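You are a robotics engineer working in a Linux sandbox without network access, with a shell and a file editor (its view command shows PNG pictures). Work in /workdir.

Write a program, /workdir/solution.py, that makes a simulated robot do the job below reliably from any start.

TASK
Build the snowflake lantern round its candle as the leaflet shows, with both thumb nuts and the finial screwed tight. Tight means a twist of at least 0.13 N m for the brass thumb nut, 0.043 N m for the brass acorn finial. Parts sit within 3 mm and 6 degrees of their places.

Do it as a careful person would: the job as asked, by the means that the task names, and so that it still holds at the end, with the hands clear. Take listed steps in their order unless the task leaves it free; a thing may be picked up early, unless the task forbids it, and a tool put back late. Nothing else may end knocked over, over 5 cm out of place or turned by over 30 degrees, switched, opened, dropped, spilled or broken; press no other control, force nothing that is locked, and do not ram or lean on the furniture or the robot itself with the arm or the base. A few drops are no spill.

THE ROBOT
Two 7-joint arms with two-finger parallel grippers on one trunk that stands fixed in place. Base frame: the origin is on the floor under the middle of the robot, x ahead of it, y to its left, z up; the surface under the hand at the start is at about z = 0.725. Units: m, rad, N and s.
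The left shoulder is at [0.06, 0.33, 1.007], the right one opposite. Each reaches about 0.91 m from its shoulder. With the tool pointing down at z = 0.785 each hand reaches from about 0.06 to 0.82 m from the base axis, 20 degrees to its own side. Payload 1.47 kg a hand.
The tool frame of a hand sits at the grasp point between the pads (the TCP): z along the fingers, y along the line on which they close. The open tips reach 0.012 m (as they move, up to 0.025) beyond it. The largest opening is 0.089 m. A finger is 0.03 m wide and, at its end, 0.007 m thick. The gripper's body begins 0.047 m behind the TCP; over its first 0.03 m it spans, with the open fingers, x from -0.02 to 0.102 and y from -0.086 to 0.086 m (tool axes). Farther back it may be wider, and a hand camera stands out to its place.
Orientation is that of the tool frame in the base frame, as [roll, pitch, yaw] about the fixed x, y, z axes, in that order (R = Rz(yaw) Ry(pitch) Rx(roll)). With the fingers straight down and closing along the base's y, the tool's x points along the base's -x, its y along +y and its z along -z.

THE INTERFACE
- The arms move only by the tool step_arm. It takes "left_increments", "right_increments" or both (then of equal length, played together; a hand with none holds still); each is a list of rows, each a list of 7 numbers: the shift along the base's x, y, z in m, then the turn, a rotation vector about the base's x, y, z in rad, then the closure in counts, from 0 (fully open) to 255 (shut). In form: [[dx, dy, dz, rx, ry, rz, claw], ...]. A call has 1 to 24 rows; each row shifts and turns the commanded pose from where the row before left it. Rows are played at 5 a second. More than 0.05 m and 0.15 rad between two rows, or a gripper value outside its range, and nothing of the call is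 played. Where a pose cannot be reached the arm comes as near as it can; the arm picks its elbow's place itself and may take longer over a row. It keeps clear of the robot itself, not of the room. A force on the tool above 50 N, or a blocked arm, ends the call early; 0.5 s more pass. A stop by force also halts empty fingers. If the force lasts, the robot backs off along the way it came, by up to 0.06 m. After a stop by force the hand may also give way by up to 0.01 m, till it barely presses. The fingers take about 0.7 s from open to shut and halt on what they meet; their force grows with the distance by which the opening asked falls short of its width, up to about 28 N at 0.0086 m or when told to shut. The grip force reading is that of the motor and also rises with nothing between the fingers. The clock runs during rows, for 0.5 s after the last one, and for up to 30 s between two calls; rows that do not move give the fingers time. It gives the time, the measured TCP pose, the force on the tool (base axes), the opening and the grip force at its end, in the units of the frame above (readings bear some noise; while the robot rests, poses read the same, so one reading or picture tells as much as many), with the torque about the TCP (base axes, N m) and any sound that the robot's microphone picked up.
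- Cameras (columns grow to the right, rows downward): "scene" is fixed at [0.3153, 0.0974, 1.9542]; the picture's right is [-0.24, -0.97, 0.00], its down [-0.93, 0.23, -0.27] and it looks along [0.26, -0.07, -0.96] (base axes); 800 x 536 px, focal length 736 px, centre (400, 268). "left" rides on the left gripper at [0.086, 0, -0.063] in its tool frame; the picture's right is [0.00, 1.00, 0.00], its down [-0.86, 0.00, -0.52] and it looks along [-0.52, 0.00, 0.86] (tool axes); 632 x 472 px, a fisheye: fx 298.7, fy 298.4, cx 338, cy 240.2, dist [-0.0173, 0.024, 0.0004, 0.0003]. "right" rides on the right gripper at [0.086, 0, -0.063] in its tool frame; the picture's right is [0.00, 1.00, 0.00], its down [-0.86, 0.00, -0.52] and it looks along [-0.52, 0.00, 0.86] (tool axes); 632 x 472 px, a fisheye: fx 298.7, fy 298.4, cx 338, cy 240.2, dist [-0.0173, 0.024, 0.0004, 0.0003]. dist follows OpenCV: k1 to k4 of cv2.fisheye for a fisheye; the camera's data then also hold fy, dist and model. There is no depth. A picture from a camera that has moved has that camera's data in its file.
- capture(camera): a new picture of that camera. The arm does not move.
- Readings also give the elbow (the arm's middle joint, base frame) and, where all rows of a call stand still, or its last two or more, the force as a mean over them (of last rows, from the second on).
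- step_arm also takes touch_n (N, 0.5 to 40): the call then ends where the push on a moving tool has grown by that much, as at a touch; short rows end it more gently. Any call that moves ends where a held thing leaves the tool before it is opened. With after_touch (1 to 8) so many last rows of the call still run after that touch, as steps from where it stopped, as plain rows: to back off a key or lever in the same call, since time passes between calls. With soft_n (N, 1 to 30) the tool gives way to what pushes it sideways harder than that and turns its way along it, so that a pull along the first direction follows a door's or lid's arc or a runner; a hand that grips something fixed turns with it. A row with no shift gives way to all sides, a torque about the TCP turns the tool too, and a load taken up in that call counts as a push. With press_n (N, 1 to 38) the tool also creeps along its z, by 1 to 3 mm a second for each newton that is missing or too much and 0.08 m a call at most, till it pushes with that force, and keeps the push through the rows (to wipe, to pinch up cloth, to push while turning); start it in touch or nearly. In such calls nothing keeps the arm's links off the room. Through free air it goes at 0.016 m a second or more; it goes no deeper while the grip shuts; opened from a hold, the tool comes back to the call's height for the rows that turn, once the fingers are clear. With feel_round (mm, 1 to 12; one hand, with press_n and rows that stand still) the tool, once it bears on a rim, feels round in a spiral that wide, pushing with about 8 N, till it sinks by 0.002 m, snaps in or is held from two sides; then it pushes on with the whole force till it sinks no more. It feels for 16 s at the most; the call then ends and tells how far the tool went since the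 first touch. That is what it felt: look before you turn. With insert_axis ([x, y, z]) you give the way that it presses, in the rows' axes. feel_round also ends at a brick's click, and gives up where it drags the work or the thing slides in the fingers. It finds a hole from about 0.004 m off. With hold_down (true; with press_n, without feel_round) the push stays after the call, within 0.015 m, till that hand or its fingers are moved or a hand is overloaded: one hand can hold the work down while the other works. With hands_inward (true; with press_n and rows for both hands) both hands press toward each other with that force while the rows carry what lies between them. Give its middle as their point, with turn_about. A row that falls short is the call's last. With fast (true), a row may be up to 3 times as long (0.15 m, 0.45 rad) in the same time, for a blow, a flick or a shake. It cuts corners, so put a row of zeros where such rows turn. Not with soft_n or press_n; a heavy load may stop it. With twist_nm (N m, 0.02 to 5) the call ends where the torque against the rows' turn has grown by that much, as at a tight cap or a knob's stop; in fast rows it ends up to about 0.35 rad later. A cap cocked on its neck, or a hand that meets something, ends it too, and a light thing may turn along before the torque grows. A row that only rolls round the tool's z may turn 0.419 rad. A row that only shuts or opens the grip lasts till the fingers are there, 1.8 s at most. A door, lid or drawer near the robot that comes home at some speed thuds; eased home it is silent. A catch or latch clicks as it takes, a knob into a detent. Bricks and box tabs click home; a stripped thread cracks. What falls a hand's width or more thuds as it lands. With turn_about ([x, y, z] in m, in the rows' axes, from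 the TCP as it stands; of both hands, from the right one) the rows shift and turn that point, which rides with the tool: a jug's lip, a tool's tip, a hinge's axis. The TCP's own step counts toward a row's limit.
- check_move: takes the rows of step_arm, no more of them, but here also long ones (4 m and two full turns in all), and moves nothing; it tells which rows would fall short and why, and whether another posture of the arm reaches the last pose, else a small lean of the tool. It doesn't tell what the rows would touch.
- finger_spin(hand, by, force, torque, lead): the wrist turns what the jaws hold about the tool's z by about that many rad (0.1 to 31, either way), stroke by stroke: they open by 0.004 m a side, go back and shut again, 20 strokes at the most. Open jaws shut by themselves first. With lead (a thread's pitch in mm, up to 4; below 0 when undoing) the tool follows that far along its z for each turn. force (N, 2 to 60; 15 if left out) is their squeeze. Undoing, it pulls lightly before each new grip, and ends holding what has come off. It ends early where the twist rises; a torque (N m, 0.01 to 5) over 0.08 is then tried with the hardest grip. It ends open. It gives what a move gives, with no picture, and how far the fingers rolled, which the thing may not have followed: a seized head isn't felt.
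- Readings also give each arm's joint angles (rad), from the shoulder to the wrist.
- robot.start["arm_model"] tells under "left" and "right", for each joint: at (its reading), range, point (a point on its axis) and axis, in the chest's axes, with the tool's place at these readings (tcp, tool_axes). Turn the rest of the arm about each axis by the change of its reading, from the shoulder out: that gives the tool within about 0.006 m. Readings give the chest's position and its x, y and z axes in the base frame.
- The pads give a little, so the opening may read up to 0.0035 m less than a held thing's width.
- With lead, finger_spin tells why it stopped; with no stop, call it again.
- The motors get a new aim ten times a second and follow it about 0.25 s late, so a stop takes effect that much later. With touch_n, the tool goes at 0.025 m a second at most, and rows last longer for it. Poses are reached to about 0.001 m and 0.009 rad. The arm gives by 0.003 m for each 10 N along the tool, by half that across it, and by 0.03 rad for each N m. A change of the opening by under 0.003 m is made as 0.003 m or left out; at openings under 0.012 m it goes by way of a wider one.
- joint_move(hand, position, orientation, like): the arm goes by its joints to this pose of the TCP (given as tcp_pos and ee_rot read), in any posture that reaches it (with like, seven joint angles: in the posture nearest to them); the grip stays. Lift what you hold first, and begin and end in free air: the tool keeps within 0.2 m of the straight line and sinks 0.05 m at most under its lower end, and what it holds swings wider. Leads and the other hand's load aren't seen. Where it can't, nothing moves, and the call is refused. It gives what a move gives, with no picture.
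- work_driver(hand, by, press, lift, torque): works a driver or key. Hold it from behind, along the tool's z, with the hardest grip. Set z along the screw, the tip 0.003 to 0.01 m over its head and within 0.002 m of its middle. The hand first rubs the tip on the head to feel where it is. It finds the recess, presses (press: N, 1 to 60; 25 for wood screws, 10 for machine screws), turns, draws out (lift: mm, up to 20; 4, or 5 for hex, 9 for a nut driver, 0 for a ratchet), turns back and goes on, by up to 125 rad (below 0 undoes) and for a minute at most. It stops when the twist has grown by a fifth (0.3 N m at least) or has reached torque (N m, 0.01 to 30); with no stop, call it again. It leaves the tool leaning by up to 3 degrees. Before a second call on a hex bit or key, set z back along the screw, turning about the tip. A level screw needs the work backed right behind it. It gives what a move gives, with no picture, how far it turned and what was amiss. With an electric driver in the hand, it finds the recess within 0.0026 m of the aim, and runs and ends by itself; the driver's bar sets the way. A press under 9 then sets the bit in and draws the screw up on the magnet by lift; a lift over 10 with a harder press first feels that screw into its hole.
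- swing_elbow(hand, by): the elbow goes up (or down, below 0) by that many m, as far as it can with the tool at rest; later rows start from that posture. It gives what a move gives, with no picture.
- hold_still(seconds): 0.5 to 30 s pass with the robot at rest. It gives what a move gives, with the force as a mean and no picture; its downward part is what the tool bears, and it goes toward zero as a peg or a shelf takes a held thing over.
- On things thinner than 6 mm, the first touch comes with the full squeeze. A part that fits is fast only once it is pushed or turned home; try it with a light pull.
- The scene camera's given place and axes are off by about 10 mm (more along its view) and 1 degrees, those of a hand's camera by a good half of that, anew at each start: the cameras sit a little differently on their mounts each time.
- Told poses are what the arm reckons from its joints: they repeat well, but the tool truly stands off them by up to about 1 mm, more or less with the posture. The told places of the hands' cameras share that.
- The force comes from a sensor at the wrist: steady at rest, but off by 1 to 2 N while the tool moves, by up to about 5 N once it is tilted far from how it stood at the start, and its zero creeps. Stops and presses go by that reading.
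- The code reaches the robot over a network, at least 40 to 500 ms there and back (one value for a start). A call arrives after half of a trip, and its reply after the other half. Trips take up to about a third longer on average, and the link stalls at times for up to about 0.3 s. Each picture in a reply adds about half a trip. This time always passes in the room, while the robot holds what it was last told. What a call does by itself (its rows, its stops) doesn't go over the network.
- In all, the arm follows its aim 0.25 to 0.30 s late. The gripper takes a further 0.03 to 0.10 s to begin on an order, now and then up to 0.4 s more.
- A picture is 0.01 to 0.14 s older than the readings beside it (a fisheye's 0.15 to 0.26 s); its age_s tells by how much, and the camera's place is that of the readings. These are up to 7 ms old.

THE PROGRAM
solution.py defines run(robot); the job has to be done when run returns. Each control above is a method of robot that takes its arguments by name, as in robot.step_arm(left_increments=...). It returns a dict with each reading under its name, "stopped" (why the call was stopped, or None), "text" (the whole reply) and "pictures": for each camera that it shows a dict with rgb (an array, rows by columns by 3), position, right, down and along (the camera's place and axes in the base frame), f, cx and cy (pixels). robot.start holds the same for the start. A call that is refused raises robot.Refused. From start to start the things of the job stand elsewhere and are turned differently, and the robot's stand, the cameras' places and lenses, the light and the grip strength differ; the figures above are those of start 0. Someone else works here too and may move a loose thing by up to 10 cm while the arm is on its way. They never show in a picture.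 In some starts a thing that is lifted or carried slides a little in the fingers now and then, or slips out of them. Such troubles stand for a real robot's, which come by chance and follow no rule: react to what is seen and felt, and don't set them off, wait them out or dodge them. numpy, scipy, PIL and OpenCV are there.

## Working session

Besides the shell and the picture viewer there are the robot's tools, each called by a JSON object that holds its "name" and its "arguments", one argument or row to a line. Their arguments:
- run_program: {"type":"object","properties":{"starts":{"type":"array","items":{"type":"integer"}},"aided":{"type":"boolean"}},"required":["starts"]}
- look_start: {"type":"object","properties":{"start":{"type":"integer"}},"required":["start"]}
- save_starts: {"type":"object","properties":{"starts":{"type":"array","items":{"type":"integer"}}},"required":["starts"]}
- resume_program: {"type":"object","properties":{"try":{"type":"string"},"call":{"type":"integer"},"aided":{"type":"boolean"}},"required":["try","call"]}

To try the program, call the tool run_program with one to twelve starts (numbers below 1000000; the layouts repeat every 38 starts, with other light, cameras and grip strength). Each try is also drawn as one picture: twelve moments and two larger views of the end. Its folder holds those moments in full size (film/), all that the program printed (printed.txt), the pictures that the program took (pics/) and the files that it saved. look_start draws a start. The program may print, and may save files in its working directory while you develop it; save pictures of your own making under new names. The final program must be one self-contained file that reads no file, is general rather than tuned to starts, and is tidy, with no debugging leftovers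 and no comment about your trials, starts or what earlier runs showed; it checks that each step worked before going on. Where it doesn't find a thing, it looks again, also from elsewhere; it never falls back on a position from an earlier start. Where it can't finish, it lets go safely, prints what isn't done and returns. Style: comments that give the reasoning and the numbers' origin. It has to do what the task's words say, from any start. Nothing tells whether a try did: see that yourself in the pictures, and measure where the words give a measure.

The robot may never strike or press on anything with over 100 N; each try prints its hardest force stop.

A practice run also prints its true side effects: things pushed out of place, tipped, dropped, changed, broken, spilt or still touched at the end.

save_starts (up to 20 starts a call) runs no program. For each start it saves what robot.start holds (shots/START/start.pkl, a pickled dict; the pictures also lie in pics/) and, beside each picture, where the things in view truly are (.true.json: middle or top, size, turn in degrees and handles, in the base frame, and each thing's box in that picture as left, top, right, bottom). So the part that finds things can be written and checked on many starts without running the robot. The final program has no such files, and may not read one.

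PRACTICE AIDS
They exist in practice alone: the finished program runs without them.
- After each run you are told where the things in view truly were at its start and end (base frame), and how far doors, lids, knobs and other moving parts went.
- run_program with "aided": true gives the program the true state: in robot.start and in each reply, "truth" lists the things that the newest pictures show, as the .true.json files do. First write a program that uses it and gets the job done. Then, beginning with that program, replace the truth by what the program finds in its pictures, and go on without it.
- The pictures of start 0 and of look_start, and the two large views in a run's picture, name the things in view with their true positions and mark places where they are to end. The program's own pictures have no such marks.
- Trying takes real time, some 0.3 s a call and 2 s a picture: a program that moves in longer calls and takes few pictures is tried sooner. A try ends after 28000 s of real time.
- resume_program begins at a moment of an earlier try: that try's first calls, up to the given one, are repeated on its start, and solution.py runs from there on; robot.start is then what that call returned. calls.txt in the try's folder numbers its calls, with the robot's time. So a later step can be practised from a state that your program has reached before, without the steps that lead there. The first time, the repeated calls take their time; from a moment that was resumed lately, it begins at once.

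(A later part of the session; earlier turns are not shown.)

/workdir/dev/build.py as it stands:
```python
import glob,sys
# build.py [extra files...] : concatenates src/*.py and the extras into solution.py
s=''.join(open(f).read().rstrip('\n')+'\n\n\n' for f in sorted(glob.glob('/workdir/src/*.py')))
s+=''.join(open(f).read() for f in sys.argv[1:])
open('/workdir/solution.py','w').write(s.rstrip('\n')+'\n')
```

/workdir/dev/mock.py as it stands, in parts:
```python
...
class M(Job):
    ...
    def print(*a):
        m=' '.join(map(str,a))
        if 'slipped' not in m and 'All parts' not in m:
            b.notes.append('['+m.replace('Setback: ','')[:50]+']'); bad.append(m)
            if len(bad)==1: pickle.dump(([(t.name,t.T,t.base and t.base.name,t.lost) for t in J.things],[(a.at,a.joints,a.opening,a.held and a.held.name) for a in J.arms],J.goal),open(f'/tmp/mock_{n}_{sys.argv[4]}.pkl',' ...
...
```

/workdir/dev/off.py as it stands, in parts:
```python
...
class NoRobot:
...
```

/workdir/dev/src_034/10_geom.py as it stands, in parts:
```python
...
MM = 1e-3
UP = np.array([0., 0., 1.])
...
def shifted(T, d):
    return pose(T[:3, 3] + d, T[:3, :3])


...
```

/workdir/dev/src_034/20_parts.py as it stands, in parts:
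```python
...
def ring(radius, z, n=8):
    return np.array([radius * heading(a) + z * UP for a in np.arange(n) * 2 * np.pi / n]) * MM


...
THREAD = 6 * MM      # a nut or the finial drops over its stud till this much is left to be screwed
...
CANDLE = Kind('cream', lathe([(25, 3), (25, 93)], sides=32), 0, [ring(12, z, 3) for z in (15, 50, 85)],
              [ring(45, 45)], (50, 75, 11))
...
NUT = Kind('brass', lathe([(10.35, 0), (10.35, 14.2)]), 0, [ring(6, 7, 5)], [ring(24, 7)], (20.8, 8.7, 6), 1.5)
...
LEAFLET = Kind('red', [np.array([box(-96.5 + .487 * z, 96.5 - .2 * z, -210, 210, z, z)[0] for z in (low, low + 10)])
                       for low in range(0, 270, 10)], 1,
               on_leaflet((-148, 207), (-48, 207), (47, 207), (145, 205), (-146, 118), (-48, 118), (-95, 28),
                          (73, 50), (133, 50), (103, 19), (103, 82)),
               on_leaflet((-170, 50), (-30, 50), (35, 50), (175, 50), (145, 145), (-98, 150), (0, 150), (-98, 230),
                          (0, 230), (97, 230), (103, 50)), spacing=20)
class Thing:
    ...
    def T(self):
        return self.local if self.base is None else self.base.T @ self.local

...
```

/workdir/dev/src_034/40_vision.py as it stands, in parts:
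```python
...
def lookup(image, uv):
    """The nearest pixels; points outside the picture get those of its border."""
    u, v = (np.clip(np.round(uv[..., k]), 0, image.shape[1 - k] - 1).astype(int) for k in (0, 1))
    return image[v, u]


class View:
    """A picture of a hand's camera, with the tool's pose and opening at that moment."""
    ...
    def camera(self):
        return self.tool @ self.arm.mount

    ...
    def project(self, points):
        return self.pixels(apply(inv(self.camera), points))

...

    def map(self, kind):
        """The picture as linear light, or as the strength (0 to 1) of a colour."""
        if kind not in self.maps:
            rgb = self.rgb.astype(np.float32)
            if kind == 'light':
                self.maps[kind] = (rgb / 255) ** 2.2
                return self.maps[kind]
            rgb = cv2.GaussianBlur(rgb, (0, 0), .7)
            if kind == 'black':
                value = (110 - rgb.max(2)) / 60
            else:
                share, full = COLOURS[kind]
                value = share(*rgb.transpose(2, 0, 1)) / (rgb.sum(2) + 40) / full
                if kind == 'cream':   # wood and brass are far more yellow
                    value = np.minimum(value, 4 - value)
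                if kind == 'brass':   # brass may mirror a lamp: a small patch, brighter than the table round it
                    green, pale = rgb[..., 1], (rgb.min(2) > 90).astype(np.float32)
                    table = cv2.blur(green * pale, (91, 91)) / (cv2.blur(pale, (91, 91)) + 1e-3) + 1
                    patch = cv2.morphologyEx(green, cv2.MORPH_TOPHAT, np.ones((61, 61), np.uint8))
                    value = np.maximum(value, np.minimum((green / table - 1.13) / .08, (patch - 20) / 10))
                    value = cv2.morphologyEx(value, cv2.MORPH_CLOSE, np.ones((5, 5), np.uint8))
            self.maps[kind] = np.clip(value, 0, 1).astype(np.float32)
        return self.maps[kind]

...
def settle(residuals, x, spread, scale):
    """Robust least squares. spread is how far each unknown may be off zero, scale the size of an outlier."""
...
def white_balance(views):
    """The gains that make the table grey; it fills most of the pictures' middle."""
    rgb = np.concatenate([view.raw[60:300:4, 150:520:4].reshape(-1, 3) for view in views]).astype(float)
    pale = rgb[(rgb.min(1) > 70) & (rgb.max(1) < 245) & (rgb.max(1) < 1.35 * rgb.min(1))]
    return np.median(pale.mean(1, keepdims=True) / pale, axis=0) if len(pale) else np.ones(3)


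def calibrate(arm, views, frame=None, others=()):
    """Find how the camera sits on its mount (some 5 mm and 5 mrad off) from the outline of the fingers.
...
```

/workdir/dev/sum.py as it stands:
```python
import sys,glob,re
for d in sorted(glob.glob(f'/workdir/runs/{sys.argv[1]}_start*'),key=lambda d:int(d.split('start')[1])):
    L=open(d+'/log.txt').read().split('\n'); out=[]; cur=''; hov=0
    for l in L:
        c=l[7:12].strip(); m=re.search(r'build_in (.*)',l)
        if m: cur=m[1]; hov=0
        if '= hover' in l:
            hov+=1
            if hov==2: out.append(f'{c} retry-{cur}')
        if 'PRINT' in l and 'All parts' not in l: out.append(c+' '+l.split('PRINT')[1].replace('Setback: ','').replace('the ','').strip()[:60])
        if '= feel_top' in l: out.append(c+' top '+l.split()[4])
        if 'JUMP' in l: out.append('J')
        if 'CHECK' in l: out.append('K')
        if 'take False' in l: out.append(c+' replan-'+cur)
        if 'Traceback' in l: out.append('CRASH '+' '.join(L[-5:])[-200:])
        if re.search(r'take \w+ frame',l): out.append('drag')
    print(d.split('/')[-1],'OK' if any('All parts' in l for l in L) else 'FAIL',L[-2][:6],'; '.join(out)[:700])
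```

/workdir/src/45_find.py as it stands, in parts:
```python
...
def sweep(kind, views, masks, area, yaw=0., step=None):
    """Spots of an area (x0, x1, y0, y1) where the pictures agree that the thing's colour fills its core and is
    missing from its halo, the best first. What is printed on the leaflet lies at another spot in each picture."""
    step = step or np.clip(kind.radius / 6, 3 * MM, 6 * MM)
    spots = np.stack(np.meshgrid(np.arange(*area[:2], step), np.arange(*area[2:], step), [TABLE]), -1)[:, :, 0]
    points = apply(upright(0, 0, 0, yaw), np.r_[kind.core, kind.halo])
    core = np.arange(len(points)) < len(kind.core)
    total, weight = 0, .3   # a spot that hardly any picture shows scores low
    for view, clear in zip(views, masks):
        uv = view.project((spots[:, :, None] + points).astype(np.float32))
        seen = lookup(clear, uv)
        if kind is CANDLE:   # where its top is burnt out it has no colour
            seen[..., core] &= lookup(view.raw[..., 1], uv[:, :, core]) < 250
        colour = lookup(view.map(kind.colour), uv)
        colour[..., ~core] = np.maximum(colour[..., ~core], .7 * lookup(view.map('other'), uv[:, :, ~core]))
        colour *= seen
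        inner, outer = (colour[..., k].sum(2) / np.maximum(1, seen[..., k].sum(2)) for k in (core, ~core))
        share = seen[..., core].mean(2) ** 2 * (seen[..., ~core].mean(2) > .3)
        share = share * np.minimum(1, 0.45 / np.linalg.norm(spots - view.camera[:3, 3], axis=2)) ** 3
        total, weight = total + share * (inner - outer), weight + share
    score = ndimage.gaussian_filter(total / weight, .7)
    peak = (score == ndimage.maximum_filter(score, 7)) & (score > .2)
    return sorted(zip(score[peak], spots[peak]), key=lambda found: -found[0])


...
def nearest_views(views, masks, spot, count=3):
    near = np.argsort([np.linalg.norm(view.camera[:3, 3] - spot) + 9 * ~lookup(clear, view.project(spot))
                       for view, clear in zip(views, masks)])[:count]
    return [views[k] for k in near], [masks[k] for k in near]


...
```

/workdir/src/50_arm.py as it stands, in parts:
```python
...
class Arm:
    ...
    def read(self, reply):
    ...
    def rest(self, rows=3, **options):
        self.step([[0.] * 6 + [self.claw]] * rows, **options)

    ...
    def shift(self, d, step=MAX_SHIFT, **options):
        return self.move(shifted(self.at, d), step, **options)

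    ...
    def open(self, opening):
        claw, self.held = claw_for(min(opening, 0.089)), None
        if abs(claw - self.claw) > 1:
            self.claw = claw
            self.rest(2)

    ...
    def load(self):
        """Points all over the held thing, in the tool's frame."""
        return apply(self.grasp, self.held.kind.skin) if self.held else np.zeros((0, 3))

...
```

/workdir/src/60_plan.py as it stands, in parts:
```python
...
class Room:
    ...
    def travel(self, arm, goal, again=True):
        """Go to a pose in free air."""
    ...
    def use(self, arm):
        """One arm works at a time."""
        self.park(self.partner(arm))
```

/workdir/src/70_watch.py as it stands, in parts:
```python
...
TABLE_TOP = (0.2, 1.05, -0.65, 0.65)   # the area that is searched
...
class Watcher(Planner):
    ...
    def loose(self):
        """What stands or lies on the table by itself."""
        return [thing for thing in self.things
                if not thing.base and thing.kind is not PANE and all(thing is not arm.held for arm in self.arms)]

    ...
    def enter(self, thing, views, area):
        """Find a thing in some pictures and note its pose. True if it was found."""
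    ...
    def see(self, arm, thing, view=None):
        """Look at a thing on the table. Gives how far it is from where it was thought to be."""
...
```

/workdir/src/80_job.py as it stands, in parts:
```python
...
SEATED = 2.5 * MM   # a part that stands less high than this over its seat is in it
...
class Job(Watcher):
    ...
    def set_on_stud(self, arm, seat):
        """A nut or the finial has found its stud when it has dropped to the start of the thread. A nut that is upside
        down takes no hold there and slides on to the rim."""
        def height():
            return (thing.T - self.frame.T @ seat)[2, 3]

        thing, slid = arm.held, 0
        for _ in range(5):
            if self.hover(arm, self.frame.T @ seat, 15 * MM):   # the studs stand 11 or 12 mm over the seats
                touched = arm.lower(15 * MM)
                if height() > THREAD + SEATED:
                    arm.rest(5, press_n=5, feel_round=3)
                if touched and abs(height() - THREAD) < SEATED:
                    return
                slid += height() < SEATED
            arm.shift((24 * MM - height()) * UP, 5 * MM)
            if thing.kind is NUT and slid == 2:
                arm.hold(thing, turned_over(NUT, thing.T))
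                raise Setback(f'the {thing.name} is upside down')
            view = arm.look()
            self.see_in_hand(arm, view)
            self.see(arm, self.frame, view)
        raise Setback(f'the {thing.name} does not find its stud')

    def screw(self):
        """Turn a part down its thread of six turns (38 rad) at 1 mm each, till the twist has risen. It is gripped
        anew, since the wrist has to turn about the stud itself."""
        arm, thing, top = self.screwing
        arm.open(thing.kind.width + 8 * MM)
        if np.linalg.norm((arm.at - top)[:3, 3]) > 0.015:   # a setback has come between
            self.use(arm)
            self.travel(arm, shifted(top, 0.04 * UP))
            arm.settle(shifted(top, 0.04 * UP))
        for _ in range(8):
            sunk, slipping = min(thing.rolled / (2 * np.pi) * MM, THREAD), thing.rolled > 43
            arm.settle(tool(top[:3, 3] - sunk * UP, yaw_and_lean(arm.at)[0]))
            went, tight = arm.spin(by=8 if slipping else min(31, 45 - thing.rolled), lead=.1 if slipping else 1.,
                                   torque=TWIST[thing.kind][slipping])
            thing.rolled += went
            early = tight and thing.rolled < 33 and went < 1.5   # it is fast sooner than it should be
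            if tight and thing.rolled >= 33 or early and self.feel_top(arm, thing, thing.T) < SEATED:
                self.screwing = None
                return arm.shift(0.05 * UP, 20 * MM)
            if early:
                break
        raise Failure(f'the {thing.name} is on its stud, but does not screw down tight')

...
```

View /workdir/view/a.jpg

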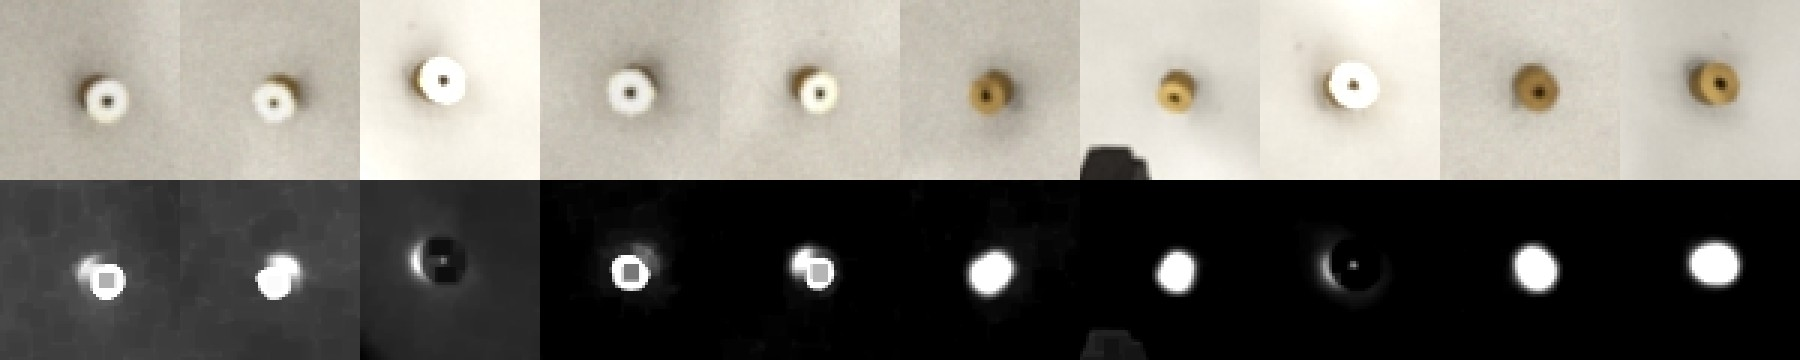

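```bash
cd /workdir && python - <<'E'
p='src/80_job.py'; s=open(p).read()
s=s.replace('''                if height() > THREAD + SEATED:
                    arm.rest(5, press_n=5, feel_round=3)
''','''                for search in ({}, {'feel_round': 3}):   # on the stud already, a search would drag the lantern
                    if height() > THREAD + SEATED:
                        arm.rest(8, press_n=5, **search)
''')
s=s.replace('''        if np.linalg.norm((arm.at - top)[:3, 3]) > 0.015:   # a setback has come between
            self.use(arm)
            self.travel(arm, shifted(top, 0.04 * UP))
            arm.settle(shifted(top, 0.04 * UP))
''','''        if np.linalg.norm((thing.T - top)[:2, 3]) > 3 * MM:   # the search for the stud has moved the lantern
            arm.shift(0.04 * UP, 20 * MM)
        if np.linalg.norm((arm.at - top)[:3, 3]) > 0.015:   # that, or a setback has come between
            self.use(arm)
            self.travel(arm, shifted(top, 0.04 * UP))
            self.see(arm, self.frame)
            top[:2, 3] = thing.T[:2, 3]
            arm.settle(shifted(top, 0.04 * UP))
''')
open(p,'w').write(s)
p='src/45_find.py'; s=open(p).read()
s=s.replace('''        if kind is CANDLE:   # where its top is burnt out it has no colour
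            seen[..., core] &= lookup(view.raw[..., 1], uv[:, :, core]) < 250
''','''        if kind in (CANDLE, NUT):   # where its top is burnt out it has no colour
            seen[..., core] &= ~view.burnt(uv[:, :, core])
''')
s=s.replace('''    near = np.argsort([np.linalg.norm(view.camera[:3, 3] - spot) + 9 * ~lookup(clear, view.project(spot))
                       for view, clear in zip(views, masks)])[:count]
''','''    """The pictures that show a spot best: from near by, in the clear, and not burnt out."""
    near = np.argsort([np.linalg.norm(view.camera[:3, 3] - spot) + 9 * ~lookup(clear, view.project(spot))
                       + .3 * view.burnt(view.project(spot + ring(6, 14))).mean()
                       for view, clear in zip(views, masks)])[:count]
''')
open(p,'w').write(s)
p='src/40_vision.py'; s=open(p).read()
s=s.replace('''    def map(self, kind):''','''    def burnt(self, uv):
        return lookup(self.raw[..., 1], uv) >= 250

    def map(self, kind):''')
open(p,'w').write(s)
E
cat > dev/t38.py <<'E'
# first survey of every recorded run, offline
exec(open('/workdir/dev/off.py').read())
import io,contextlib
def first(run,n=6):
    f=open(f'/workdir/runs/{run}/shots.pkl','rb'); S=[]
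    for k in range(40):
        try: S.append(pickle.load(f))
        except EOFError: break
    return S
for run in sorted(glob.glob('/workdir/runs/'+sys.argv[1])):
    run=run.split('/')[-1]; S=first(run); J=Job(NoRobot(int(run.split('start')[1]))); V=[]
    for s in S[:6]:
        a=J.arms[s['h']=='right']; a.at=s['at']; a.opening=s['op']; s['pic']['rgb']=cv2.imdecode(s['pic']['rgb'],1); V.append(View(s['pic'],a)); V[-1].s=s
    for a in J.arms:
        own=[v for v in V if v.arm is a]
        if own: a.balance=white_balance(own); calibrate(a,own)
    tr=[t for v in V for t in v.s['truth'] or []]; out=[]
    for t in J.loose():
        ok=J.enter(t,V,TABLE_TOP)
        c=[np.linalg.norm((np.array(u['centre'])-t.middle)[:2]) for u in tr if t.name.split()[-1] in u['name'].split()[-1]]
        if not ok or (c and min(c)>.005 and t.kind is not LEAFLET): out.append((t.name,ok,c and round(min(c),4)))
    print(run,out,flush=True)
E
(python dev/t38.py '036_*' > /tmp/a.txt &  python dev/t38.py '032_*' > /tmp/b.txt; wait); cat /tmp/a.txt /tmp/b.txt
```

```text
036_start109 [('roof', True, np.float64(0.0059)), ('finial', True, np.float64(0.0055))]
036_start110 []
036_start111 [('finial', True, np.float64(0.0063))]
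036_start112 []
036_start113 []
036_start114 []
036_start115 []
036_start116 []
036_start117 []
036_start118 []
036_start119 []
036_start120 []
032_start21 []
032_start22 []
032_start23 []
032_start24 []
032_start25 []
032_start26 []
032_start27 []
032_start28 []
032_start29 []
032_start30 []
032_start31 []
032_start32 []
```

```bash
cd /workdir && python dev/build.py dev/trace.py
```

```text
(no output)
```

{"name": "run_program", "arguments": {
  "starts": [121,122,123,124,125,126,127,128,129,130,131,132],
  "aided": true
}}

```text
start 121: the program ran to its end; ended at 297 s after 165 calls; force stops 0; side effects: none; picture: runs/038_start121/film.png
truly, at the start (base frame, m): red lantern frame middle [0.619, 0.042, 0.81], turned 79.0 degrees; cream church candle middle [0.525, -0.104, 0.772], turned -3.0 degrees; snowflake pane middle [0.512, 0.218, 0.793], turned -89.0 degrees; snowflake pane middle [0.56, 0.219, 0.793], turned -89.0 degrees; snowflake pane middle [0.604, 0.22, 0.793], turned -89.0 degrees; snowflake pane middle [0.652, 0.221, 0.793], turned -89.0 degrees; red top rim middle [0.616, -0.298, 0.731], turned 16.0 degrees; green lantern roof middle [0.555, 0.404, 0.761], turned 93.0 degrees; brass thumb nut middle [0.485, 0.092, 0.732], turned 22.0 degrees; brass thumb nut middle [0.618, -0.079, 0.732], turned -74.0 degrees; brass acorn finial middle [0.74, 0.402, 0.737], turned 154.0 degrees
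truly, at the end (base frame, m): red lantern frame middle [0.618, 0.043, 0.81], turned 79.0 degrees; cream church candle middle [0.619, 0.043, 0.785], turned 25.0 degrees; snowflake pane middle [0.512, 0.218, 0.793], turned -89.0 degrees; snowflake pane middle [0.56, 0.219, 0.793], turned -89.0 degrees; snowflake pane middle [0.61, 0.22, 0.793], turned -89.0 degrees; snowflake pane middle [0.563, 0.054, 0.807], turned 79.0 degrees; red top rim middle [0.616, -0.298, 0.731], turned 16.0 degrees; green lantern roof middle [0.555, 0.404, 0.761], turned 93.0 degrees; brass thumb nut middle [0.485, 0.092, 0.732], turned 22.0 degrees; brass thumb nut middle [0.618, -0.079, 0.732], turned -74.0 degrees; brass acorn finial middle [0.74, 0.402, 0.737], turned 154.0 degrees

start 122: the program ran to its end; ended at 1195 s after 465 calls; force stops 0; side effects: none; picture: runs/038_start122/film.png
truly, at the start (base frame, m): red lantern frame middle [0.611, 0.05, 0.81], turned -167.0 degrees; cream church candle middle [0.459, -0.251, 0.772], turned 168.0 degrees; snowflake pane middle [0.588, 0.275, 0.793], turned -95.0 degrees; snowflake pane middle [0.635, 0.271, 0.793], turned -95.0 degrees; snowflake pane middle [0.679, 0.267, 0.793], turned -95.0 degrees; snowflake pane middle [0.727, 0.263, 0.793], turned -95.0 degrees; red top rim middle [0.655, -0.356, 0.731], turned -46.0 degrees; green lantern roof middle [0.548, 0.444, 0.761], turned -55.0 degrees; brass thumb nut middle [0.438, -0.122, 0.732], turned -157.0 degrees; brass thumb nut middle [0.688, -0.209, 0.732], turned -33.0 degrees; brass acorn finial middle [0.817, 0.338, 0.737], turned -99.0 degrees; pane holder middle [0.657, 0.269, 0.739], turned -95.0 degrees
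truly, at the end (base frame, m): red lantern frame middle [0.61, 0.048, 0.81], turned -167.0 degrees; cream church candle middle [0.61, 0.048, 0.785], turned 1.0 degrees; snowflake pane middle [0.622, -0.007, 0.807], turned -167.0 degrees; snowflake pane middle [0.556, 0.035, 0.807], turned -77.0 degrees; red top rim middle [0.61, 0.048, 0.877], turned -167.0 degrees; green lantern roof middle [0.61, 0.048, 0.911], turned -77.0 degrees; brass thumb nut middle [0.652, 0.115, 0.89], turned 22.0 degrees; brass thumb nut middle [0.568, -0.019, 0.89], turned -112.0 degrees; brass acorn finial middle [0.61, 0.048, 0.955], turned 164.0 degrees

start 123: the program ran to its end; ended at 1192 s after 471 calls; force stops 0; side effects: none; picture: runs/038_start123/film.png
truly, at the start (base frame, m): red lantern frame middle [0.597, -0.019, 0.81], turned -108.0 degrees; cream church candle middle [0.759, -0.008, 0.772], turned 36.0 degrees; snowflake pane middle [0.557, 0.176, 0.793], turned -97.0 degrees; snowflake pane middle [0.605, 0.17, 0.793], turned -97.0 degrees; snowflake pane middle [0.648, 0.165, 0.793], turned -97.0 degrees; snowflake pane middle [0.696, 0.159, 0.793], turned -97.0 degrees; red top rim middle [0.726, -0.305, 0.731], turned 103.0 degrees; green lantern roof middle [0.711, 0.455, 0.761], turned 164.0 degrees; brass thumb nut middle [0.69, -0.147, 0.732], turned -49.0 degrees; brass thumb nut middle [0.771, 0.134, 0.732], turned 178.0 degrees; brass acorn finial middle [0.616, 0.304, 0.737], turned 138.0 degrees
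truly, at the end (base frame, m): red lantern frame middle [0.596, -0.018, 0.81], turned -108.0 degrees; cream church candle middle [0.595, -0.017, 0.785], turned -147.0 degrees; snowflake pane middle [0.65, -0.035, 0.807], turned -108.0 degrees; snowflake pane middle [0.578, -0.071, 0.807], turned 162.0 degrees; snowflake pane middle [0.614, 0.035, 0.807], turned -18.0 degrees; snowflake pane middle [0.542, -0.001, 0.807], turned -108.0 degrees; red top rim middle [0.596, -0.018, 0.877], turned 73.0 degrees; green lantern roof middle [0.596, -0.017, 0.911], turned -107.0 degrees; brass thumb nut middle [0.56, 0.052, 0.89], turned -69.0 degrees; brass thumb nut middle [0.632, -0.088, 0.89], turned 109.0 degrees; brass acorn finial middle [0.596, -0.017, 0.955], turned 23.0 degrees

start 124: the program ran to its end; ended at 1232 s after 508 calls; force stops 0; side effects: none; picture: runs/038_start124/film.png
truly, at the start (base frame, m): red lantern frame middle [0.525, -0.114, 0.81], turned -93.0 degrees; cream church candle middle [0.661, -0.191, 0.772], turned -179.0 degrees; snowflake pane middle [0.522, 0.132, 0.793], turned -90.0 degrees; snowflake pane middle [0.57, 0.132, 0.793], turned -90.0 degrees; snowflake pane middle [0.614, 0.132, 0.793], turned -90.0 degrees; snowflake pane middle [0.662, 0.132, 0.793], turned -90.0 degrees; red top rim middle [0.597, -0.395, 0.731], turned 47.0 degrees; green lantern roof middle [0.779, 0.286, 0.761], turned -29.0 degrees; brass thumb nut middle [0.444, 0.079, 0.732], turned 39.0 degrees; brass thumb nut middle [0.57, -0.264, 0.732], turned -142.0 degrees; brass acorn finial middle [0.747, 0.18, 0.737], turned -27.0 degrees
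truly, at the end (base frame, m): red lantern frame middle [0.525, -0.114, 0.81], turned -94.0 degrees; cream church candle middle [0.524, -0.115, 0.785], turned -135.0 degrees; snowflake pane middle [0.521, -0.17, 0.807], turned 176.0 degrees; snowflake pane middle [0.581, -0.118, 0.807], turned -94.0 degrees; snowflake pane middle [0.529, -0.058, 0.807], turned 176.0 degrees; snowflake pane middle [0.469, -0.111, 0.807], turned 86.0 degrees; red top rim middle [0.526, -0.115, 0.877], turned 86.0 degrees; green lantern roof middle [0.526, -0.115, 0.911], turned -94.0 degrees; brass thumb nut middle [0.473, -0.055, 0.89], turned -104.0 degrees; brass thumb nut middle [0.577, -0.174, 0.89], turned -174.0 degrees; brass acorn finial middle [0.526, -0.115, 0.955], turned -131.0 degrees

start 125: the program ran to its end; ended at 1275 s after 480 calls; force stops 0; side effects: none; picture: runs/038_start125/film.png
truly, at the start (base frame, m): red lantern frame middle [0.475, -0.024, 0.81], turned -111.0 degrees; cream church candle middle [0.667, 0.092, 0.772], turned -34.0 degrees; snowflake pane middle [0.542, 0.232, 0.793], turned -87.0 degrees; snowflake pane middle [0.589, 0.234, 0.793], turned -87.0 degrees; snowflake pane middle [0.633, 0.237, 0.793], turned -87.0 degrees; snowflake pane middle [0.681, 0.239, 0.793], turned -87.0 degrees; red top rim middle [0.734, -0.295, 0.731], turned 108.0 degrees; green lantern roof middle [0.704, 0.452, 0.761], turned 38.0 degrees; brass thumb nut middle [0.624, -0.162, 0.732], turned -79.0 degrees; brass thumb nut middle [0.735, -0.063, 0.732], turned -55.0 degrees; brass acorn finial middle [0.558, 0.367, 0.737], turned -135.0 degrees; pane holder middle [0.611, 0.235, 0.739], turned -87.0 degrees
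truly, at the end (base frame, m): red lantern frame middle [0.474, -0.023, 0.81], turned -111.0 degrees; cream church candle middle [0.475, -0.023, 0.785], turned 57.0 degrees; snowflake pane middle [0.422, -0.003, 0.807], turned -111.0 degrees; snowflake pane middle [0.495, 0.029, 0.807], turned -20.0 degrees; snowflake pane middle [0.455, -0.076, 0.807], turned 159.0 degrees; snowflake pane middle [0.527, -0.043, 0.807], turned -111.0 degrees; red top rim middle [0.474, -0.023, 0.877], turned 69.0 degrees; green lantern roof middle [0.475, -0.023, 0.911], turned 69.0 degrees; brass thumb nut middle [0.442, 0.049, 0.89], turned 179.0 degrees; brass thumb nut middle [0.507, -0.096, 0.89], turned 55.0 degrees; brass acorn finial middle [0.475, -0.023, 0.955], turned 69.0 degrees

start 126: the program ran to its end; ended at 1022 s after 379 calls; force stops 0; side effects: none; picture: runs/038_start126/film.png
truly, at the start (base frame, m): red lantern frame middle [0.566, -0.135, 0.81], turned 70.0 degrees; cream church candle middle [0.614, 0.023, 0.772], turned 4.0 degrees; snowflake pane middle [0.568, 0.131, 0.793], turned -90.0 degrees; snowflake pane middle [0.616, 0.131, 0.793], turned -90.0 degrees; snowflake pane middle [0.659, 0.131, 0.793], turned -90.0 degrees; snowflake pane middle [0.707, 0.13, 0.793], turned -90.0 degrees; red top rim middle [0.51, -0.413, 0.731], turned -163.0 degrees; green lantern roof middle [0.597, 0.28, 0.761], turned 173.0 degrees; brass thumb nut middle [0.632, -0.333, 0.732], turned 98.0 degrees; brass thumb nut middle [0.845, -0.348, 0.732], turned -126.0 degrees; brass acorn finial middle [0.4, 0.136, 0.737], turned -12.0 degrees
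truly, at the end (base frame, m): red lantern frame middle [0.565, -0.133, 0.81], turned 68.0 degrees; cream church candle middle [0.564, -0.133, 0.785], turned -111.0 degrees; snowflake pane middle [0.543, -0.185, 0.807], turned 158.0 degrees; snowflake pane middle [0.617, -0.154, 0.807], turned 68.0 degrees; snowflake pane middle [0.587, -0.081, 0.807], turned 158.0 degrees; snowflake pane middle [0.513, -0.111, 0.807], turned -112.0 degrees; red top rim middle [0.564, -0.133, 0.877], turned -112.0 degrees; green lantern roof middle [0.597, 0.28, 0.761], turned 173.0 degrees; brass thumb nut middle [0.596, -0.206, 0.89], turned -133.0 degrees; brass thumb nut middle [0.534, -0.06, 0.89], turned 156.0 degrees; brass acorn finial middle [0.4, 0.136, 0.737], turned -12.0 degrees

start 127: the program ran to its end; ended at 1317 s after 484 calls; force stops 0; side effects: none; picture: runs/038_start127/film.png
truly, at the start (base frame, m): red lantern frame middle [0.6, 0.052, 0.81], turned -83.0 degrees; cream church candle middle [0.7, -0.148, 0.772], turned -176.0 degrees; snowflake pane middle [0.573, 0.259, 0.793], turned -105.0 degrees; snowflake pane middle [0.62, 0.247, 0.793], turned -105.0 degrees; snowflake pane middle [0.662, 0.235, 0.793], turned -105.0 degrees; snowflake pane middle [0.708, 0.223, 0.793], turned -105.0 degrees; red top rim middle [0.693, -0.33, 0.731], turned 33.0 degrees; green lantern roof middle [0.837, 0.348, 0.761], turned 90.0 degrees; brass thumb nut middle [0.704, -0.076, 0.732], turned -151.0 degrees; brass thumb nut middle [0.744, -0.034, 0.732], turned -5.0 degrees; brass acorn finial middle [0.715, 0.387, 0.737], turned 42.0 degrees
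truly, at the end (base frame, m): red lantern frame middle [0.552, 0.038, 0.81], turned -83.0 degrees; cream church candle middle [0.551, 0.037, 0.785], turned 84.0 degrees; snowflake pane middle [0.496, 0.032, 0.807], turned -83.0 degrees; snowflake pane middle [0.545, 0.093, 0.807], turned 7.0 degrees; snowflake pane middle [0.607, 0.044, 0.807], turned -83.0 degrees; red top rim middle [0.551, 0.037, 0.877], turned 96.0 degrees; green lantern roof middle [0.551, 0.037, 0.911], turned -173.0 degrees; brass thumb nut middle [0.49, 0.087, 0.89], turned 128.0 degrees; brass thumb nut middle [0.614, -0.012, 0.89], turned -178.0 degrees; brass acorn finial middle [0.551, 0.037, 0.955], turned -90.0 degrees

start 128: the program ran to its end; ended at 1481 s after 757 calls; force stops 3, the hardest at 63 N; side effects: lantern roof is still touched; lantern finial is still touched; picture: runs/038_start128/film.png
truly, at the start (base frame, m): red lantern frame middle [0.496, 0.005, 0.81], turned -169.0 degrees; cream church candle middle [0.736, 0.039, 0.772], turned -29.0 degrees; snowflake pane middle [0.572, 0.227, 0.793], turned -91.0 degrees; snowflake pane middle [0.62, 0.226, 0.793], turned -91.0 degrees; snowflake pane middle [0.663, 0.225, 0.793], turned -91.0 degrees; snowflake pane middle [0.711, 0.223, 0.793], turned -91.0 degrees; red top rim middle [0.563, -0.313, 0.731], turned -155.0 degrees; green lantern roof middle [0.434, 0.374, 0.761], turned 146.0 degrees; brass thumb nut middle [0.657, -0.183, 0.732], turned 55.0 degrees; brass thumb nut middle [0.636, 0.112, 0.732], turned 3.0 degrees; brass acorn finial middle [0.571, 0.341, 0.737], turned 130.0 degrees; pane holder middle [0.642, 0.225, 0.739], turned -91.0 degrees
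truly, at the end (base frame, m): red lantern frame middle [0.496, 0.007, 0.81], turned -170.0 degrees; cream church candle middle [0.495, 0.007, 0.785], turned 125.0 degrees; snowflake pane middle [0.441, -0.003, 0.807], turned 101.0 degrees; snowflake pane middle [0.486, 0.062, 0.807], turned 10.0 degrees; snowflake pane middle [0.551, 0.017, 0.807], turned -80.0 degrees; snowflake pane middle [0.505, -0.048, 0.807], turned 10.0 degrees; red top rim middle [0.496, 0.006, 0.877], turned -170.0 degrees; green lantern roof middle [0.316, -0.05, 0.761], turned -85.0 degrees; brass thumb nut middle [0.541, 0.072, 0.89], turned -104.0 degrees; brass thumb nut middle [0.451, -0.058, 0.89], turned 29.0 degrees; brass acorn finial middle [0.316, -0.051, 0.811], turned -171.0 degrees; pane holder middle [0.641, 0.225, 0.739], turned -91.0 degrees

start 129: the program ran to its end; ended at 1279 s after 488 calls; force stops 0; side effects: none; picture: runs/038_start129/film.png
truly, at the start (base frame, m): red lantern frame middle [0.561, -0.144, 0.81], turned -102.0 degrees; cream church candle middle [0.419, -0.29, 0.772], turned -32.0 degrees; snowflake pane middle [0.529, 0.049, 0.793], turned -95.0 degrees; snowflake pane middle [0.577, 0.046, 0.793], turned -95.0 degrees; snowflake pane middle [0.621, 0.042, 0.793], turned -95.0 degrees; snowflake pane middle [0.669, 0.039, 0.793], turned -95.0 degrees; red top rim middle [0.545, -0.447, 0.731], turned -92.0 degrees; green lantern roof middle [0.83, 0.162, 0.761], turned -128.0 degrees; brass thumb nut middle [0.705, -0.249, 0.732], turned -104.0 degrees; brass thumb nut middle [0.521, -0.292, 0.732], turned -38.0 degrees; brass acorn finial middle [0.583, 0.247, 0.737], turned 84.0 degrees; pane holder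 middle [0.599, 0.044, 0.739], turned -95.0 degrees
truly, at the end (base frame, m): red lantern frame middle [0.561, -0.144, 0.81], turned -102.0 degrees; snowflake pane middle [0.505, -0.132, 0.807], turned -102.0 degrees; red top rim middle [0.561, -0.144, 0.877], turned -102.0 degrees; green lantern roof middle [0.561, -0.144, 0.911], turned 168.0 degrees; brass thumb nut middle [0.603, -0.211, 0.89], turned -86.0 degrees; brass thumb nut middle [0.518, -0.077, 0.89], turned 94.0 degrees; brass acorn finial middle [0.561, -0.144, 0.955], turned -109.0 degrees

start 130: the program ran to its end; ended at 1462 s after 544 calls; force stops 0; side effects: none; picture: runs/038_start130/film.png
truly, at the start (base frame, m): red lantern frame middle [0.62, -0.006, 0.81], turned -98.0 degrees; cream church candle middle [0.764, -0.187, 0.772], turned 49.0 degrees; snowflake pane middle [0.565, 0.2, 0.793], turned -99.0 degrees; snowflake pane middle [0.613, 0.192, 0.793], turned -99.0 degrees; snowflake pane middle [0.656, 0.186, 0.793], turned -99.0 degrees; snowflake pane middle [0.703, 0.178, 0.793], turned -99.0 degrees; red top rim middle [0.596, -0.322, 0.731], turned -19.0 degrees; green lantern roof middle [0.639, 0.355, 0.761], turned 172.0 degrees; brass thumb nut middle [0.403, -0.027, 0.732], turned -107.0 degrees; brass thumb nut middle [0.646, -0.189, 0.732], turned 21.0 degrees; brass acorn finial middle [0.765, 0.021, 0.737], turned -139.0 degrees
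truly, at the end (base frame, m): red lantern frame middle [0.531, -0.005, 0.81], turned -97.0 degrees; cream church candle middle [0.53, -0.005, 0.785], turned -171.0 degrees; snowflake pane middle [0.476, 0.002, 0.807], turned 83.0 degrees; snowflake pane middle [0.586, -0.012, 0.807], turned 83.0 degrees; red top rim middle [0.53, -0.005, 0.877], turned 83.0 degrees; green lantern roof middle [0.53, -0.005, 0.911], turned -8.0 degrees; brass thumb nut middle [0.579, -0.067, 0.89], turned 3.0 degrees; brass thumb nut middle [0.482, 0.058, 0.89], turned 25.0 degrees; brass acorn finial middle [0.53, -0.005, 0.955], turned 3.0 degrees

start 131: the program ran to its end; ended at 1834 s after 919 calls; force stops 0; side effects: none; picture: runs/038_start131/film.png
truly, at the start (base frame, m): red lantern frame middle [0.463, -0.015, 0.81], turned -13.0 degrees; cream church candle middle [0.642, -0.09, 0.772], turned -106.0 degrees; snowflake pane middle [0.499, 0.266, 0.793], turned -112.0 degrees; snowflake pane middle [0.544, 0.248, 0.793], turned -112.0 degrees; snowflake pane middle [0.584, 0.231, 0.793], turned -112.0 degrees; snowflake pane middle [0.629, 0.213, 0.793], turned -112.0 degrees; red top rim middle [0.761, -0.271, 0.731], turned 90.0 degrees; green lantern roof middle [0.538, 0.481, 0.761], turned -117.0 degrees; brass thumb nut middle [0.547, -0.243, 0.732], turned -54.0 degrees; brass thumb nut middle [0.722, 0.112, 0.732], turned -116.0 degrees; brass acorn finial middle [0.611, 0.035, 0.737], turned 12.0 degrees; pane holder middle [0.564, 0.24, 0.739], turned -112.0 degrees
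truly, at the end (base frame, m): red lantern frame middle [0.459, -0.017, 0.81], turned -14.0 degrees; snowflake pane middle [0.405, -0.004, 0.807], turned -104.0 degrees; red top rim middle [0.459, -0.017, 0.877], turned -14.0 degrees; green lantern roof middle [0.459, -0.017, 0.911], turned -104.0 degrees; brass thumb nut middle [0.392, -0.058, 0.89], turned -139.0 degrees; brass thumb nut middle [0.527, 0.024, 0.89], turned -120.0 degrees; brass acorn finial middle [0.459, -0.017, 0.955], turned -152.0 degrees

start 132: the program ran to its end; ended at 1339 s after 486 calls; force stops 0; side effects: none; picture: runs/038_start132/film.png
truly, at the start (base frame, m): red lantern frame middle [0.64, 0.004, 0.81], turned 82.0 degrees; cream church candle middle [0.51, -0.036, 0.772], turned 91.0 degrees; snowflake pane middle [0.488, 0.217, 0.793], turned -64.0 degrees; snowflake pane middle [0.531, 0.238, 0.793], turned -64.0 degrees; snowflake pane middle [0.571, 0.257, 0.793], turned -64.0 degrees; snowflake pane middle [0.614, 0.278, 0.793], turned -64.0 degrees; red top rim middle [0.574, -0.228, 0.731], turned -135.0 degrees; green lantern roof middle [0.811, 0.389, 0.761], turned -54.0 degrees; brass thumb nut middle [0.353, 0.017, 0.732], turned 82.0 degrees; brass thumb nut middle [0.712, -0.144, 0.732], turned 132.0 degrees; brass acorn finial middle [0.603, 0.421, 0.737], turned 71.0 degrees; pane holder middle [0.551, 0.248, 0.739], turned -64.0 degrees
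truly, at the end (base frame, m): red lantern frame middle [0.64, 0.005, 0.81], turned 82.0 degrees; snowflake pane middle [0.649, 0.059, 0.807], turned 172.0 degrees; snowflake pane middle [0.584, 0.012, 0.807], turned 82.0 degrees; red top rim middle [0.641, 0.005, 0.877], turned 82.0 degrees; green lantern roof middle [0.641, 0.005, 0.911], turned -97.0 degrees; brass thumb nut middle [0.687, -0.059, 0.89], turned -54.0 degrees; brass thumb nut middle [0.593, 0.068, 0.89], turned 145.0 degrees; brass acorn finial middle [0.641, 0.005, 0.955], turned 144.0 degrees
```

```bash
cd /workdir && python dev/sum.py 038
```

```text
038_start121 FAIL  297.1 c99 retry-candle; c139 top -0.0007; c151 pane slipped out of fingers; c161 top -0.0051; c161 Not done: a pane has fallen over, and is too wide to be pick; c165 Not built in: pane, pane, pane, rim, nut, other nut, roof, f
038_start122 OK 1195.2 c128 retry-pane; c159 top -0.0004; c186 retry-pane; c224 top -0.0005
038_start123 OK 1191.6 c157 pane slipped out of fingers; c166 top -0.0003; c405 replan-finial
038_start124 OK 1232.0 c158 retry-pane; c239 rim slipped out of fingers; c475 replan-finial
038_start125 OK 1275.0 c151 retry-pane; c187 retry-pane
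038_start126 FAIL 1021.9 c122 top -0.0000; c176 retry-pane; c208 pane slipped out of fingers; c217 top -0.0008; c240 retry-pane; c251 top -0.0007; c374 a move is out of reach of left arm; c375 a move is out of reach of left arm; c375 a move is out of reach of left arm; c375 a move is out of reach of left arm; c375 a move is out of reach of left arm; c375 a move is out of reach of left arm; c375 a move is out of reach of left arm; c375 a move is out of reach of left arm; c375 a move is out of reach of left arm; c375 a move is out of reach of left arm; c375 a move is out of reach of left arm; c375 a move is out of reach of left arm; c379 Not screwed tight: other nut; c379 Not built in: roof, finial
038_start127 OK 1317.2 drag; c194 retry-pane; J
038_start128 FAIL 1481.1 c124 retry-candle; c243 candle does not go into its seat; c337 top -0.0001; c401 retry-pane; c435 retry-rim; c548 roof slipped out of fingers; c613 replan-roof; c699 retry-finial; c729 finial does not find its stud; c731 right arm fell short of its path; c733 right arm fell short of its path; c735 right arm fell short of its path; c737 right arm was stopped: stopped in row 2 (right hand): force ; c739 right arm fell short of its path; c741 right arm fell short of its path; c743 right arm fell short of its path; c745 right arm was stopped: stopped in row 2 (right hand): force ; c747 right arm fell short of its path; c749 right arm fell short of its path; c751 right arm fell short of its path;
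038_start129 OK 1278.6 c122 retry-candle; c155 retry-pane
038_start130 OK 1462.2 drag; c192 top -0.0006; c288 retry-rim; c343 other nut slipped out of fingers
038_start131 OK 1834.0 c102 retry-candle; c210 candle does not go into its seat; c251 retry-candle; c351 candle does not go into its seat; c392 retry-candle; c489 candle does not go into its seat; c532 retry-candle; c652 retry-pane
038_start132 OK 1338.9 c270 fingers did not close on nut as they should
```

```bash
cd /workdir; sed -n '/c140 /,$p' runs/038_start121/log.txt | cut -c1-190; echo ------; sed -n '/c355 /,/c375 /p' runs/038_start126/log.txt | cut -c1-260 | head -30; grep -E "SPIN" runs/038_start126/log.txt | cut -c1-260
```

```text
 259.9 c140  build_in pane
 259.9 c140   take left pane <0.6051 0.2190 0.8521 y-88.5 t0.0>
 259.9 c140    park right
 263.9 c144     look 21 left <0.6051 0.2197 0.9194 y-88.7 t0.1>
 263.9 c144    = see 0.0019 holder <0.5808 0.2197 0.7250 y-88.8 t0.0> ttilt 0 err [-1.2, 0.7, 0.0] yaw 0.2 
 265.5 c146     look 22 left <0.6048 0.2193 0.8905 y-88.8 t0.1>
 265.5 c146    = see 0.0008 holder <0.5810 0.2188 0.7250 y-88.8 t0.0> ttilt 0 err [-1.0, -0.2, 0.0] yaw 0.2 
 273.2 c151    STOP in row 5 (left hand): the held thing left the tool; the comman [0.6043, 0.219, 0.8901] [0.8, -0.2, -0.1] [0.02, 0.12, 0.0] {}
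 273.2 c151  PRINT Setback: the pane slipped out of the fingers
 273.2 c151  recover
 275.7 c154  feel_top left pane <0.6050 0.2193 0.7310 y-88.8 t0.0>
 275.7 c154   let_go left [-0.     -0.     -0.0014]
 286.9 c160   = lower False (0.0243)<0.6049 0.2196 0.8749 y-88.8 t0.4>[0.  0.4 0. ] 
 288.2 c161  = feel_top -0.0051  
 288.2 c161  PRINT Not done: a pane has fallen over, and is too wide to be picked up flat
 288.2 c161  recover for_good=True
 289.5 c162  park left
 297.1 c165  park right
 297.1 c165  PRINT Not built in: pane, pane, pane, rim, nut, other nut, roof, finial
 297.1 c165  END
------
 617.8 c308    SPIN {'hand': 'right', 'by': 31, 'lead': 1.0, 'torque': 0.2} {'stopped': None, 'time_s': 617.8, 'fingers rolled': 18.675, 'strokes': 7} [0.5971, -0.2086, 0.9162] [0.01, -0.06, 0.0]
 709.4 c311    SPIN {'hand': 'right', 'by': 26.325, 'lead': 1.0, 'torque': 0.2} {'stopped': None, 'time_s': 709.4, 'fingers rolled': 19.618, 'strokes': 9} [0.5982, -0.2088, 0.9124] [-0.03, -0.03, 0.0]
 726.8 c315    SPIN {'hand': 'right', 'by': 6.707000000000001, 'lead': 1.0, 'torque': 0.2} {'stopped': 'the twist at the wrist rose to the torque asked for', 'time_s': 726.8, 'fingers rolled': 0.489, 'strokes': 2} [0.5985, -0.209, 0.912] [0.0, -0.04, 0.0]
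 866.8 c363    SPIN {'hand': 'left', 'by': 31, 'lead': 1.0, 'torque': 0.2} {'stopped': None, 'time_s': 866.8, 'fingers rolled': 17.453, 'strokes': 7} [0.5328, -0.0641, 0.9161] [-0.08, -0.03, -0.01]
 937.8 c366    SPIN {'hand': 'left', 'by': 27.547, 'lead': 1.0, 'torque': 0.2} {'stopped': None, 'time_s': 937.8, 'fingers rolled': 19.548, 'strokes': 7} [0.5318, -0.0638, 0.9122] [-0.08, -0.04, 0.0]
1005.4 c373    SPIN {'hand': 'left', 'by': 7.999000000000002, 'lead': 1.0, 'torque': 0.2} {'stopped': None, 'time_s': 1005.4, 'fingers rolled': 4.747, 'strokes': 8} [0.5346, -0.0588, 0.9129] [-0.05, -0.03, -0.01]
```

```bash
cd /workdir && sed -n '/build_in candle/,/c125 /p' runs/038_start131/log.txt | grep -v STOP | cut -c1-150 | head -36; grep -E "enter.*frame" runs/038_start131/log.txt | cut -c1-150
```

```text
 130.2 c66   build_in candle
 130.2 c66    take right candle <0.6439 -0.0895 0.8124 y112.4 t0.0>
 130.2 c66     park left
 132.8 c67      swing_elbow {'hand': 'left', 'by': 0.045730261827666485}
 145.0 c72     swing_elbow {'hand': 'right', 'by': 0.02309582131132526}
 149.6 c75      look 14 right <0.6441 -0.0896 0.8866 y112.3 t0.3>
 149.6 c75     = see 0.0018 candle <0.6438 -0.0913 0.7250 y0.0 t0.0> ttilt 0 err [1.8, -1.3, -0.5] yaw 16.0 
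 151.4 c77      look 15 right <0.6433 -0.0919 0.8578 y112.3 t0.3>
 151.4 c77     = see 0.0006 candle <0.6433 -0.0909 0.7250 y0.0 t0.0> ttilt 0 err [1.3, -0.9, -0.5] yaw 16.0 
 162.2 c83    = take True op 0.0497 
 162.2 c83    bring right
 162.2 c83     park left
 165.3 c86     look 16 right <0.4630 -0.0143 0.9967 y77.0 t0.2>
 165.3 c86     = see_in_hand None grasp [1.9, -0.3, 85.3] tilt 0.7  ttilt 0 err [1.0, 0.8, 0.8] yaw 16.7 
 165.3 c86     = see 0.0012 frame <0.4645 -0.0148 0.7250 y-13.4 t0.0> ttilt 0 err [1.5, 0.2, -12.0] yaw -0.4 
 165.3 c86    = bring <0.0000 0.0000 0.0130 y0.0 t0.0>  
 165.3 c86    set_in right <0.4645 -0.0148 0.7380 y-13.4 t0.0> 0.0070 0.0015
 179.9 c93     = hover True <0.4646 -0.0170 0.8357 y76.5 t0.5> 
 182.8 c94     = lower False (0.0090)<0.4643 -0.0170 0.8269 y76.5 t0.5>[ 0.   0.3 -1.5] foot 0.7416 
 184.4 c95     = lower True (0.0090)<0.4642 -0.0170 0.8261 y76.6 t0.5>[-0.2  0.5  0.2] foot 0.7408 
 185.8 c97     look 17 right <0.4644 -0.0177 0.8352 y76.6 t0.3>
 185.8 c97     = see_in_hand None grasp [2.2, 0.0, 85.0] tilt 1.4  ttilt 1 err [0.5, 0.5, 1.7] yaw 16.4 
 191.9 c102    = hover True <0.4637 -0.0177 0.8347 y76.6 t0.3> 
 194.8 c103    = lower False (0.0090)<0.4640 -0.0170 0.8260 y76.6 t0.0>[-0.7  1.5 -1. ] foot 0.7410 
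 196.3 c104    = lower True (0.0090)<0.4636 -0.0173 0.8259 y76.6 t0.2>[ 0.1  1.  -1.8] foot 0.7409 
 197.7 c106    look 18 right <0.4636 -0.0175 0.8350 y76.6 t0.1>
 197.7 c106    = see_in_hand None grasp [2.3, -0.0, 85.0] tilt 1.5  ttilt 0 err [1.0, 0.7, 1.4] yaw 16.4 
 201.5 c109    = hover True <0.4656 -0.0176 0.8352 y76.6 t0.1> 
 203.9 c110    = lower True (0.0090)<0.4651 -0.0174 0.8302 y76.7 t0.2>[-1.3  1.5 -1.1] foot 0.7452 
 205.0 c112    look 19 right <0.4657 -0.0177 0.8357 y76.6 t0.1>
 205.0 c112    = see_in_hand None grasp [2.3, -0.0, 85.1] tilt 1.6  ttilt 0 err [1.1, 0.4, 2.1] yaw 16.4 
 206.6 c113    = hover True <0.4651 -0.0161 0.8350 y76.6 t0.1> 
 208.9 c114    = lower True (0.0090)<0.4647 -0.0162 0.8304 y76.6 t0.1>[ 0.   0.1 -1.4] foot 0.7453 
 210.0 c116    look 20 right <0.4650 -0.0160 0.8348 y76.6 t0.1>
 210.0 c116    = see_in_hand None grasp [2.3, -0.1, 85.1] tilt 1.6  ttilt 0 err [1.4, 0.2, 1.2] yaw 16.4 
 216.0 c121    = hover True <0.4639 -0.0151 0.8349 y76.6 t0.4> 
  52.9 c30    = enter True frame <0.4641 -0.0149 0.7250 y-13.2 t0.0> ttilt 0 err [1.1, 0.1, -12.0] yaw -0.2 
```

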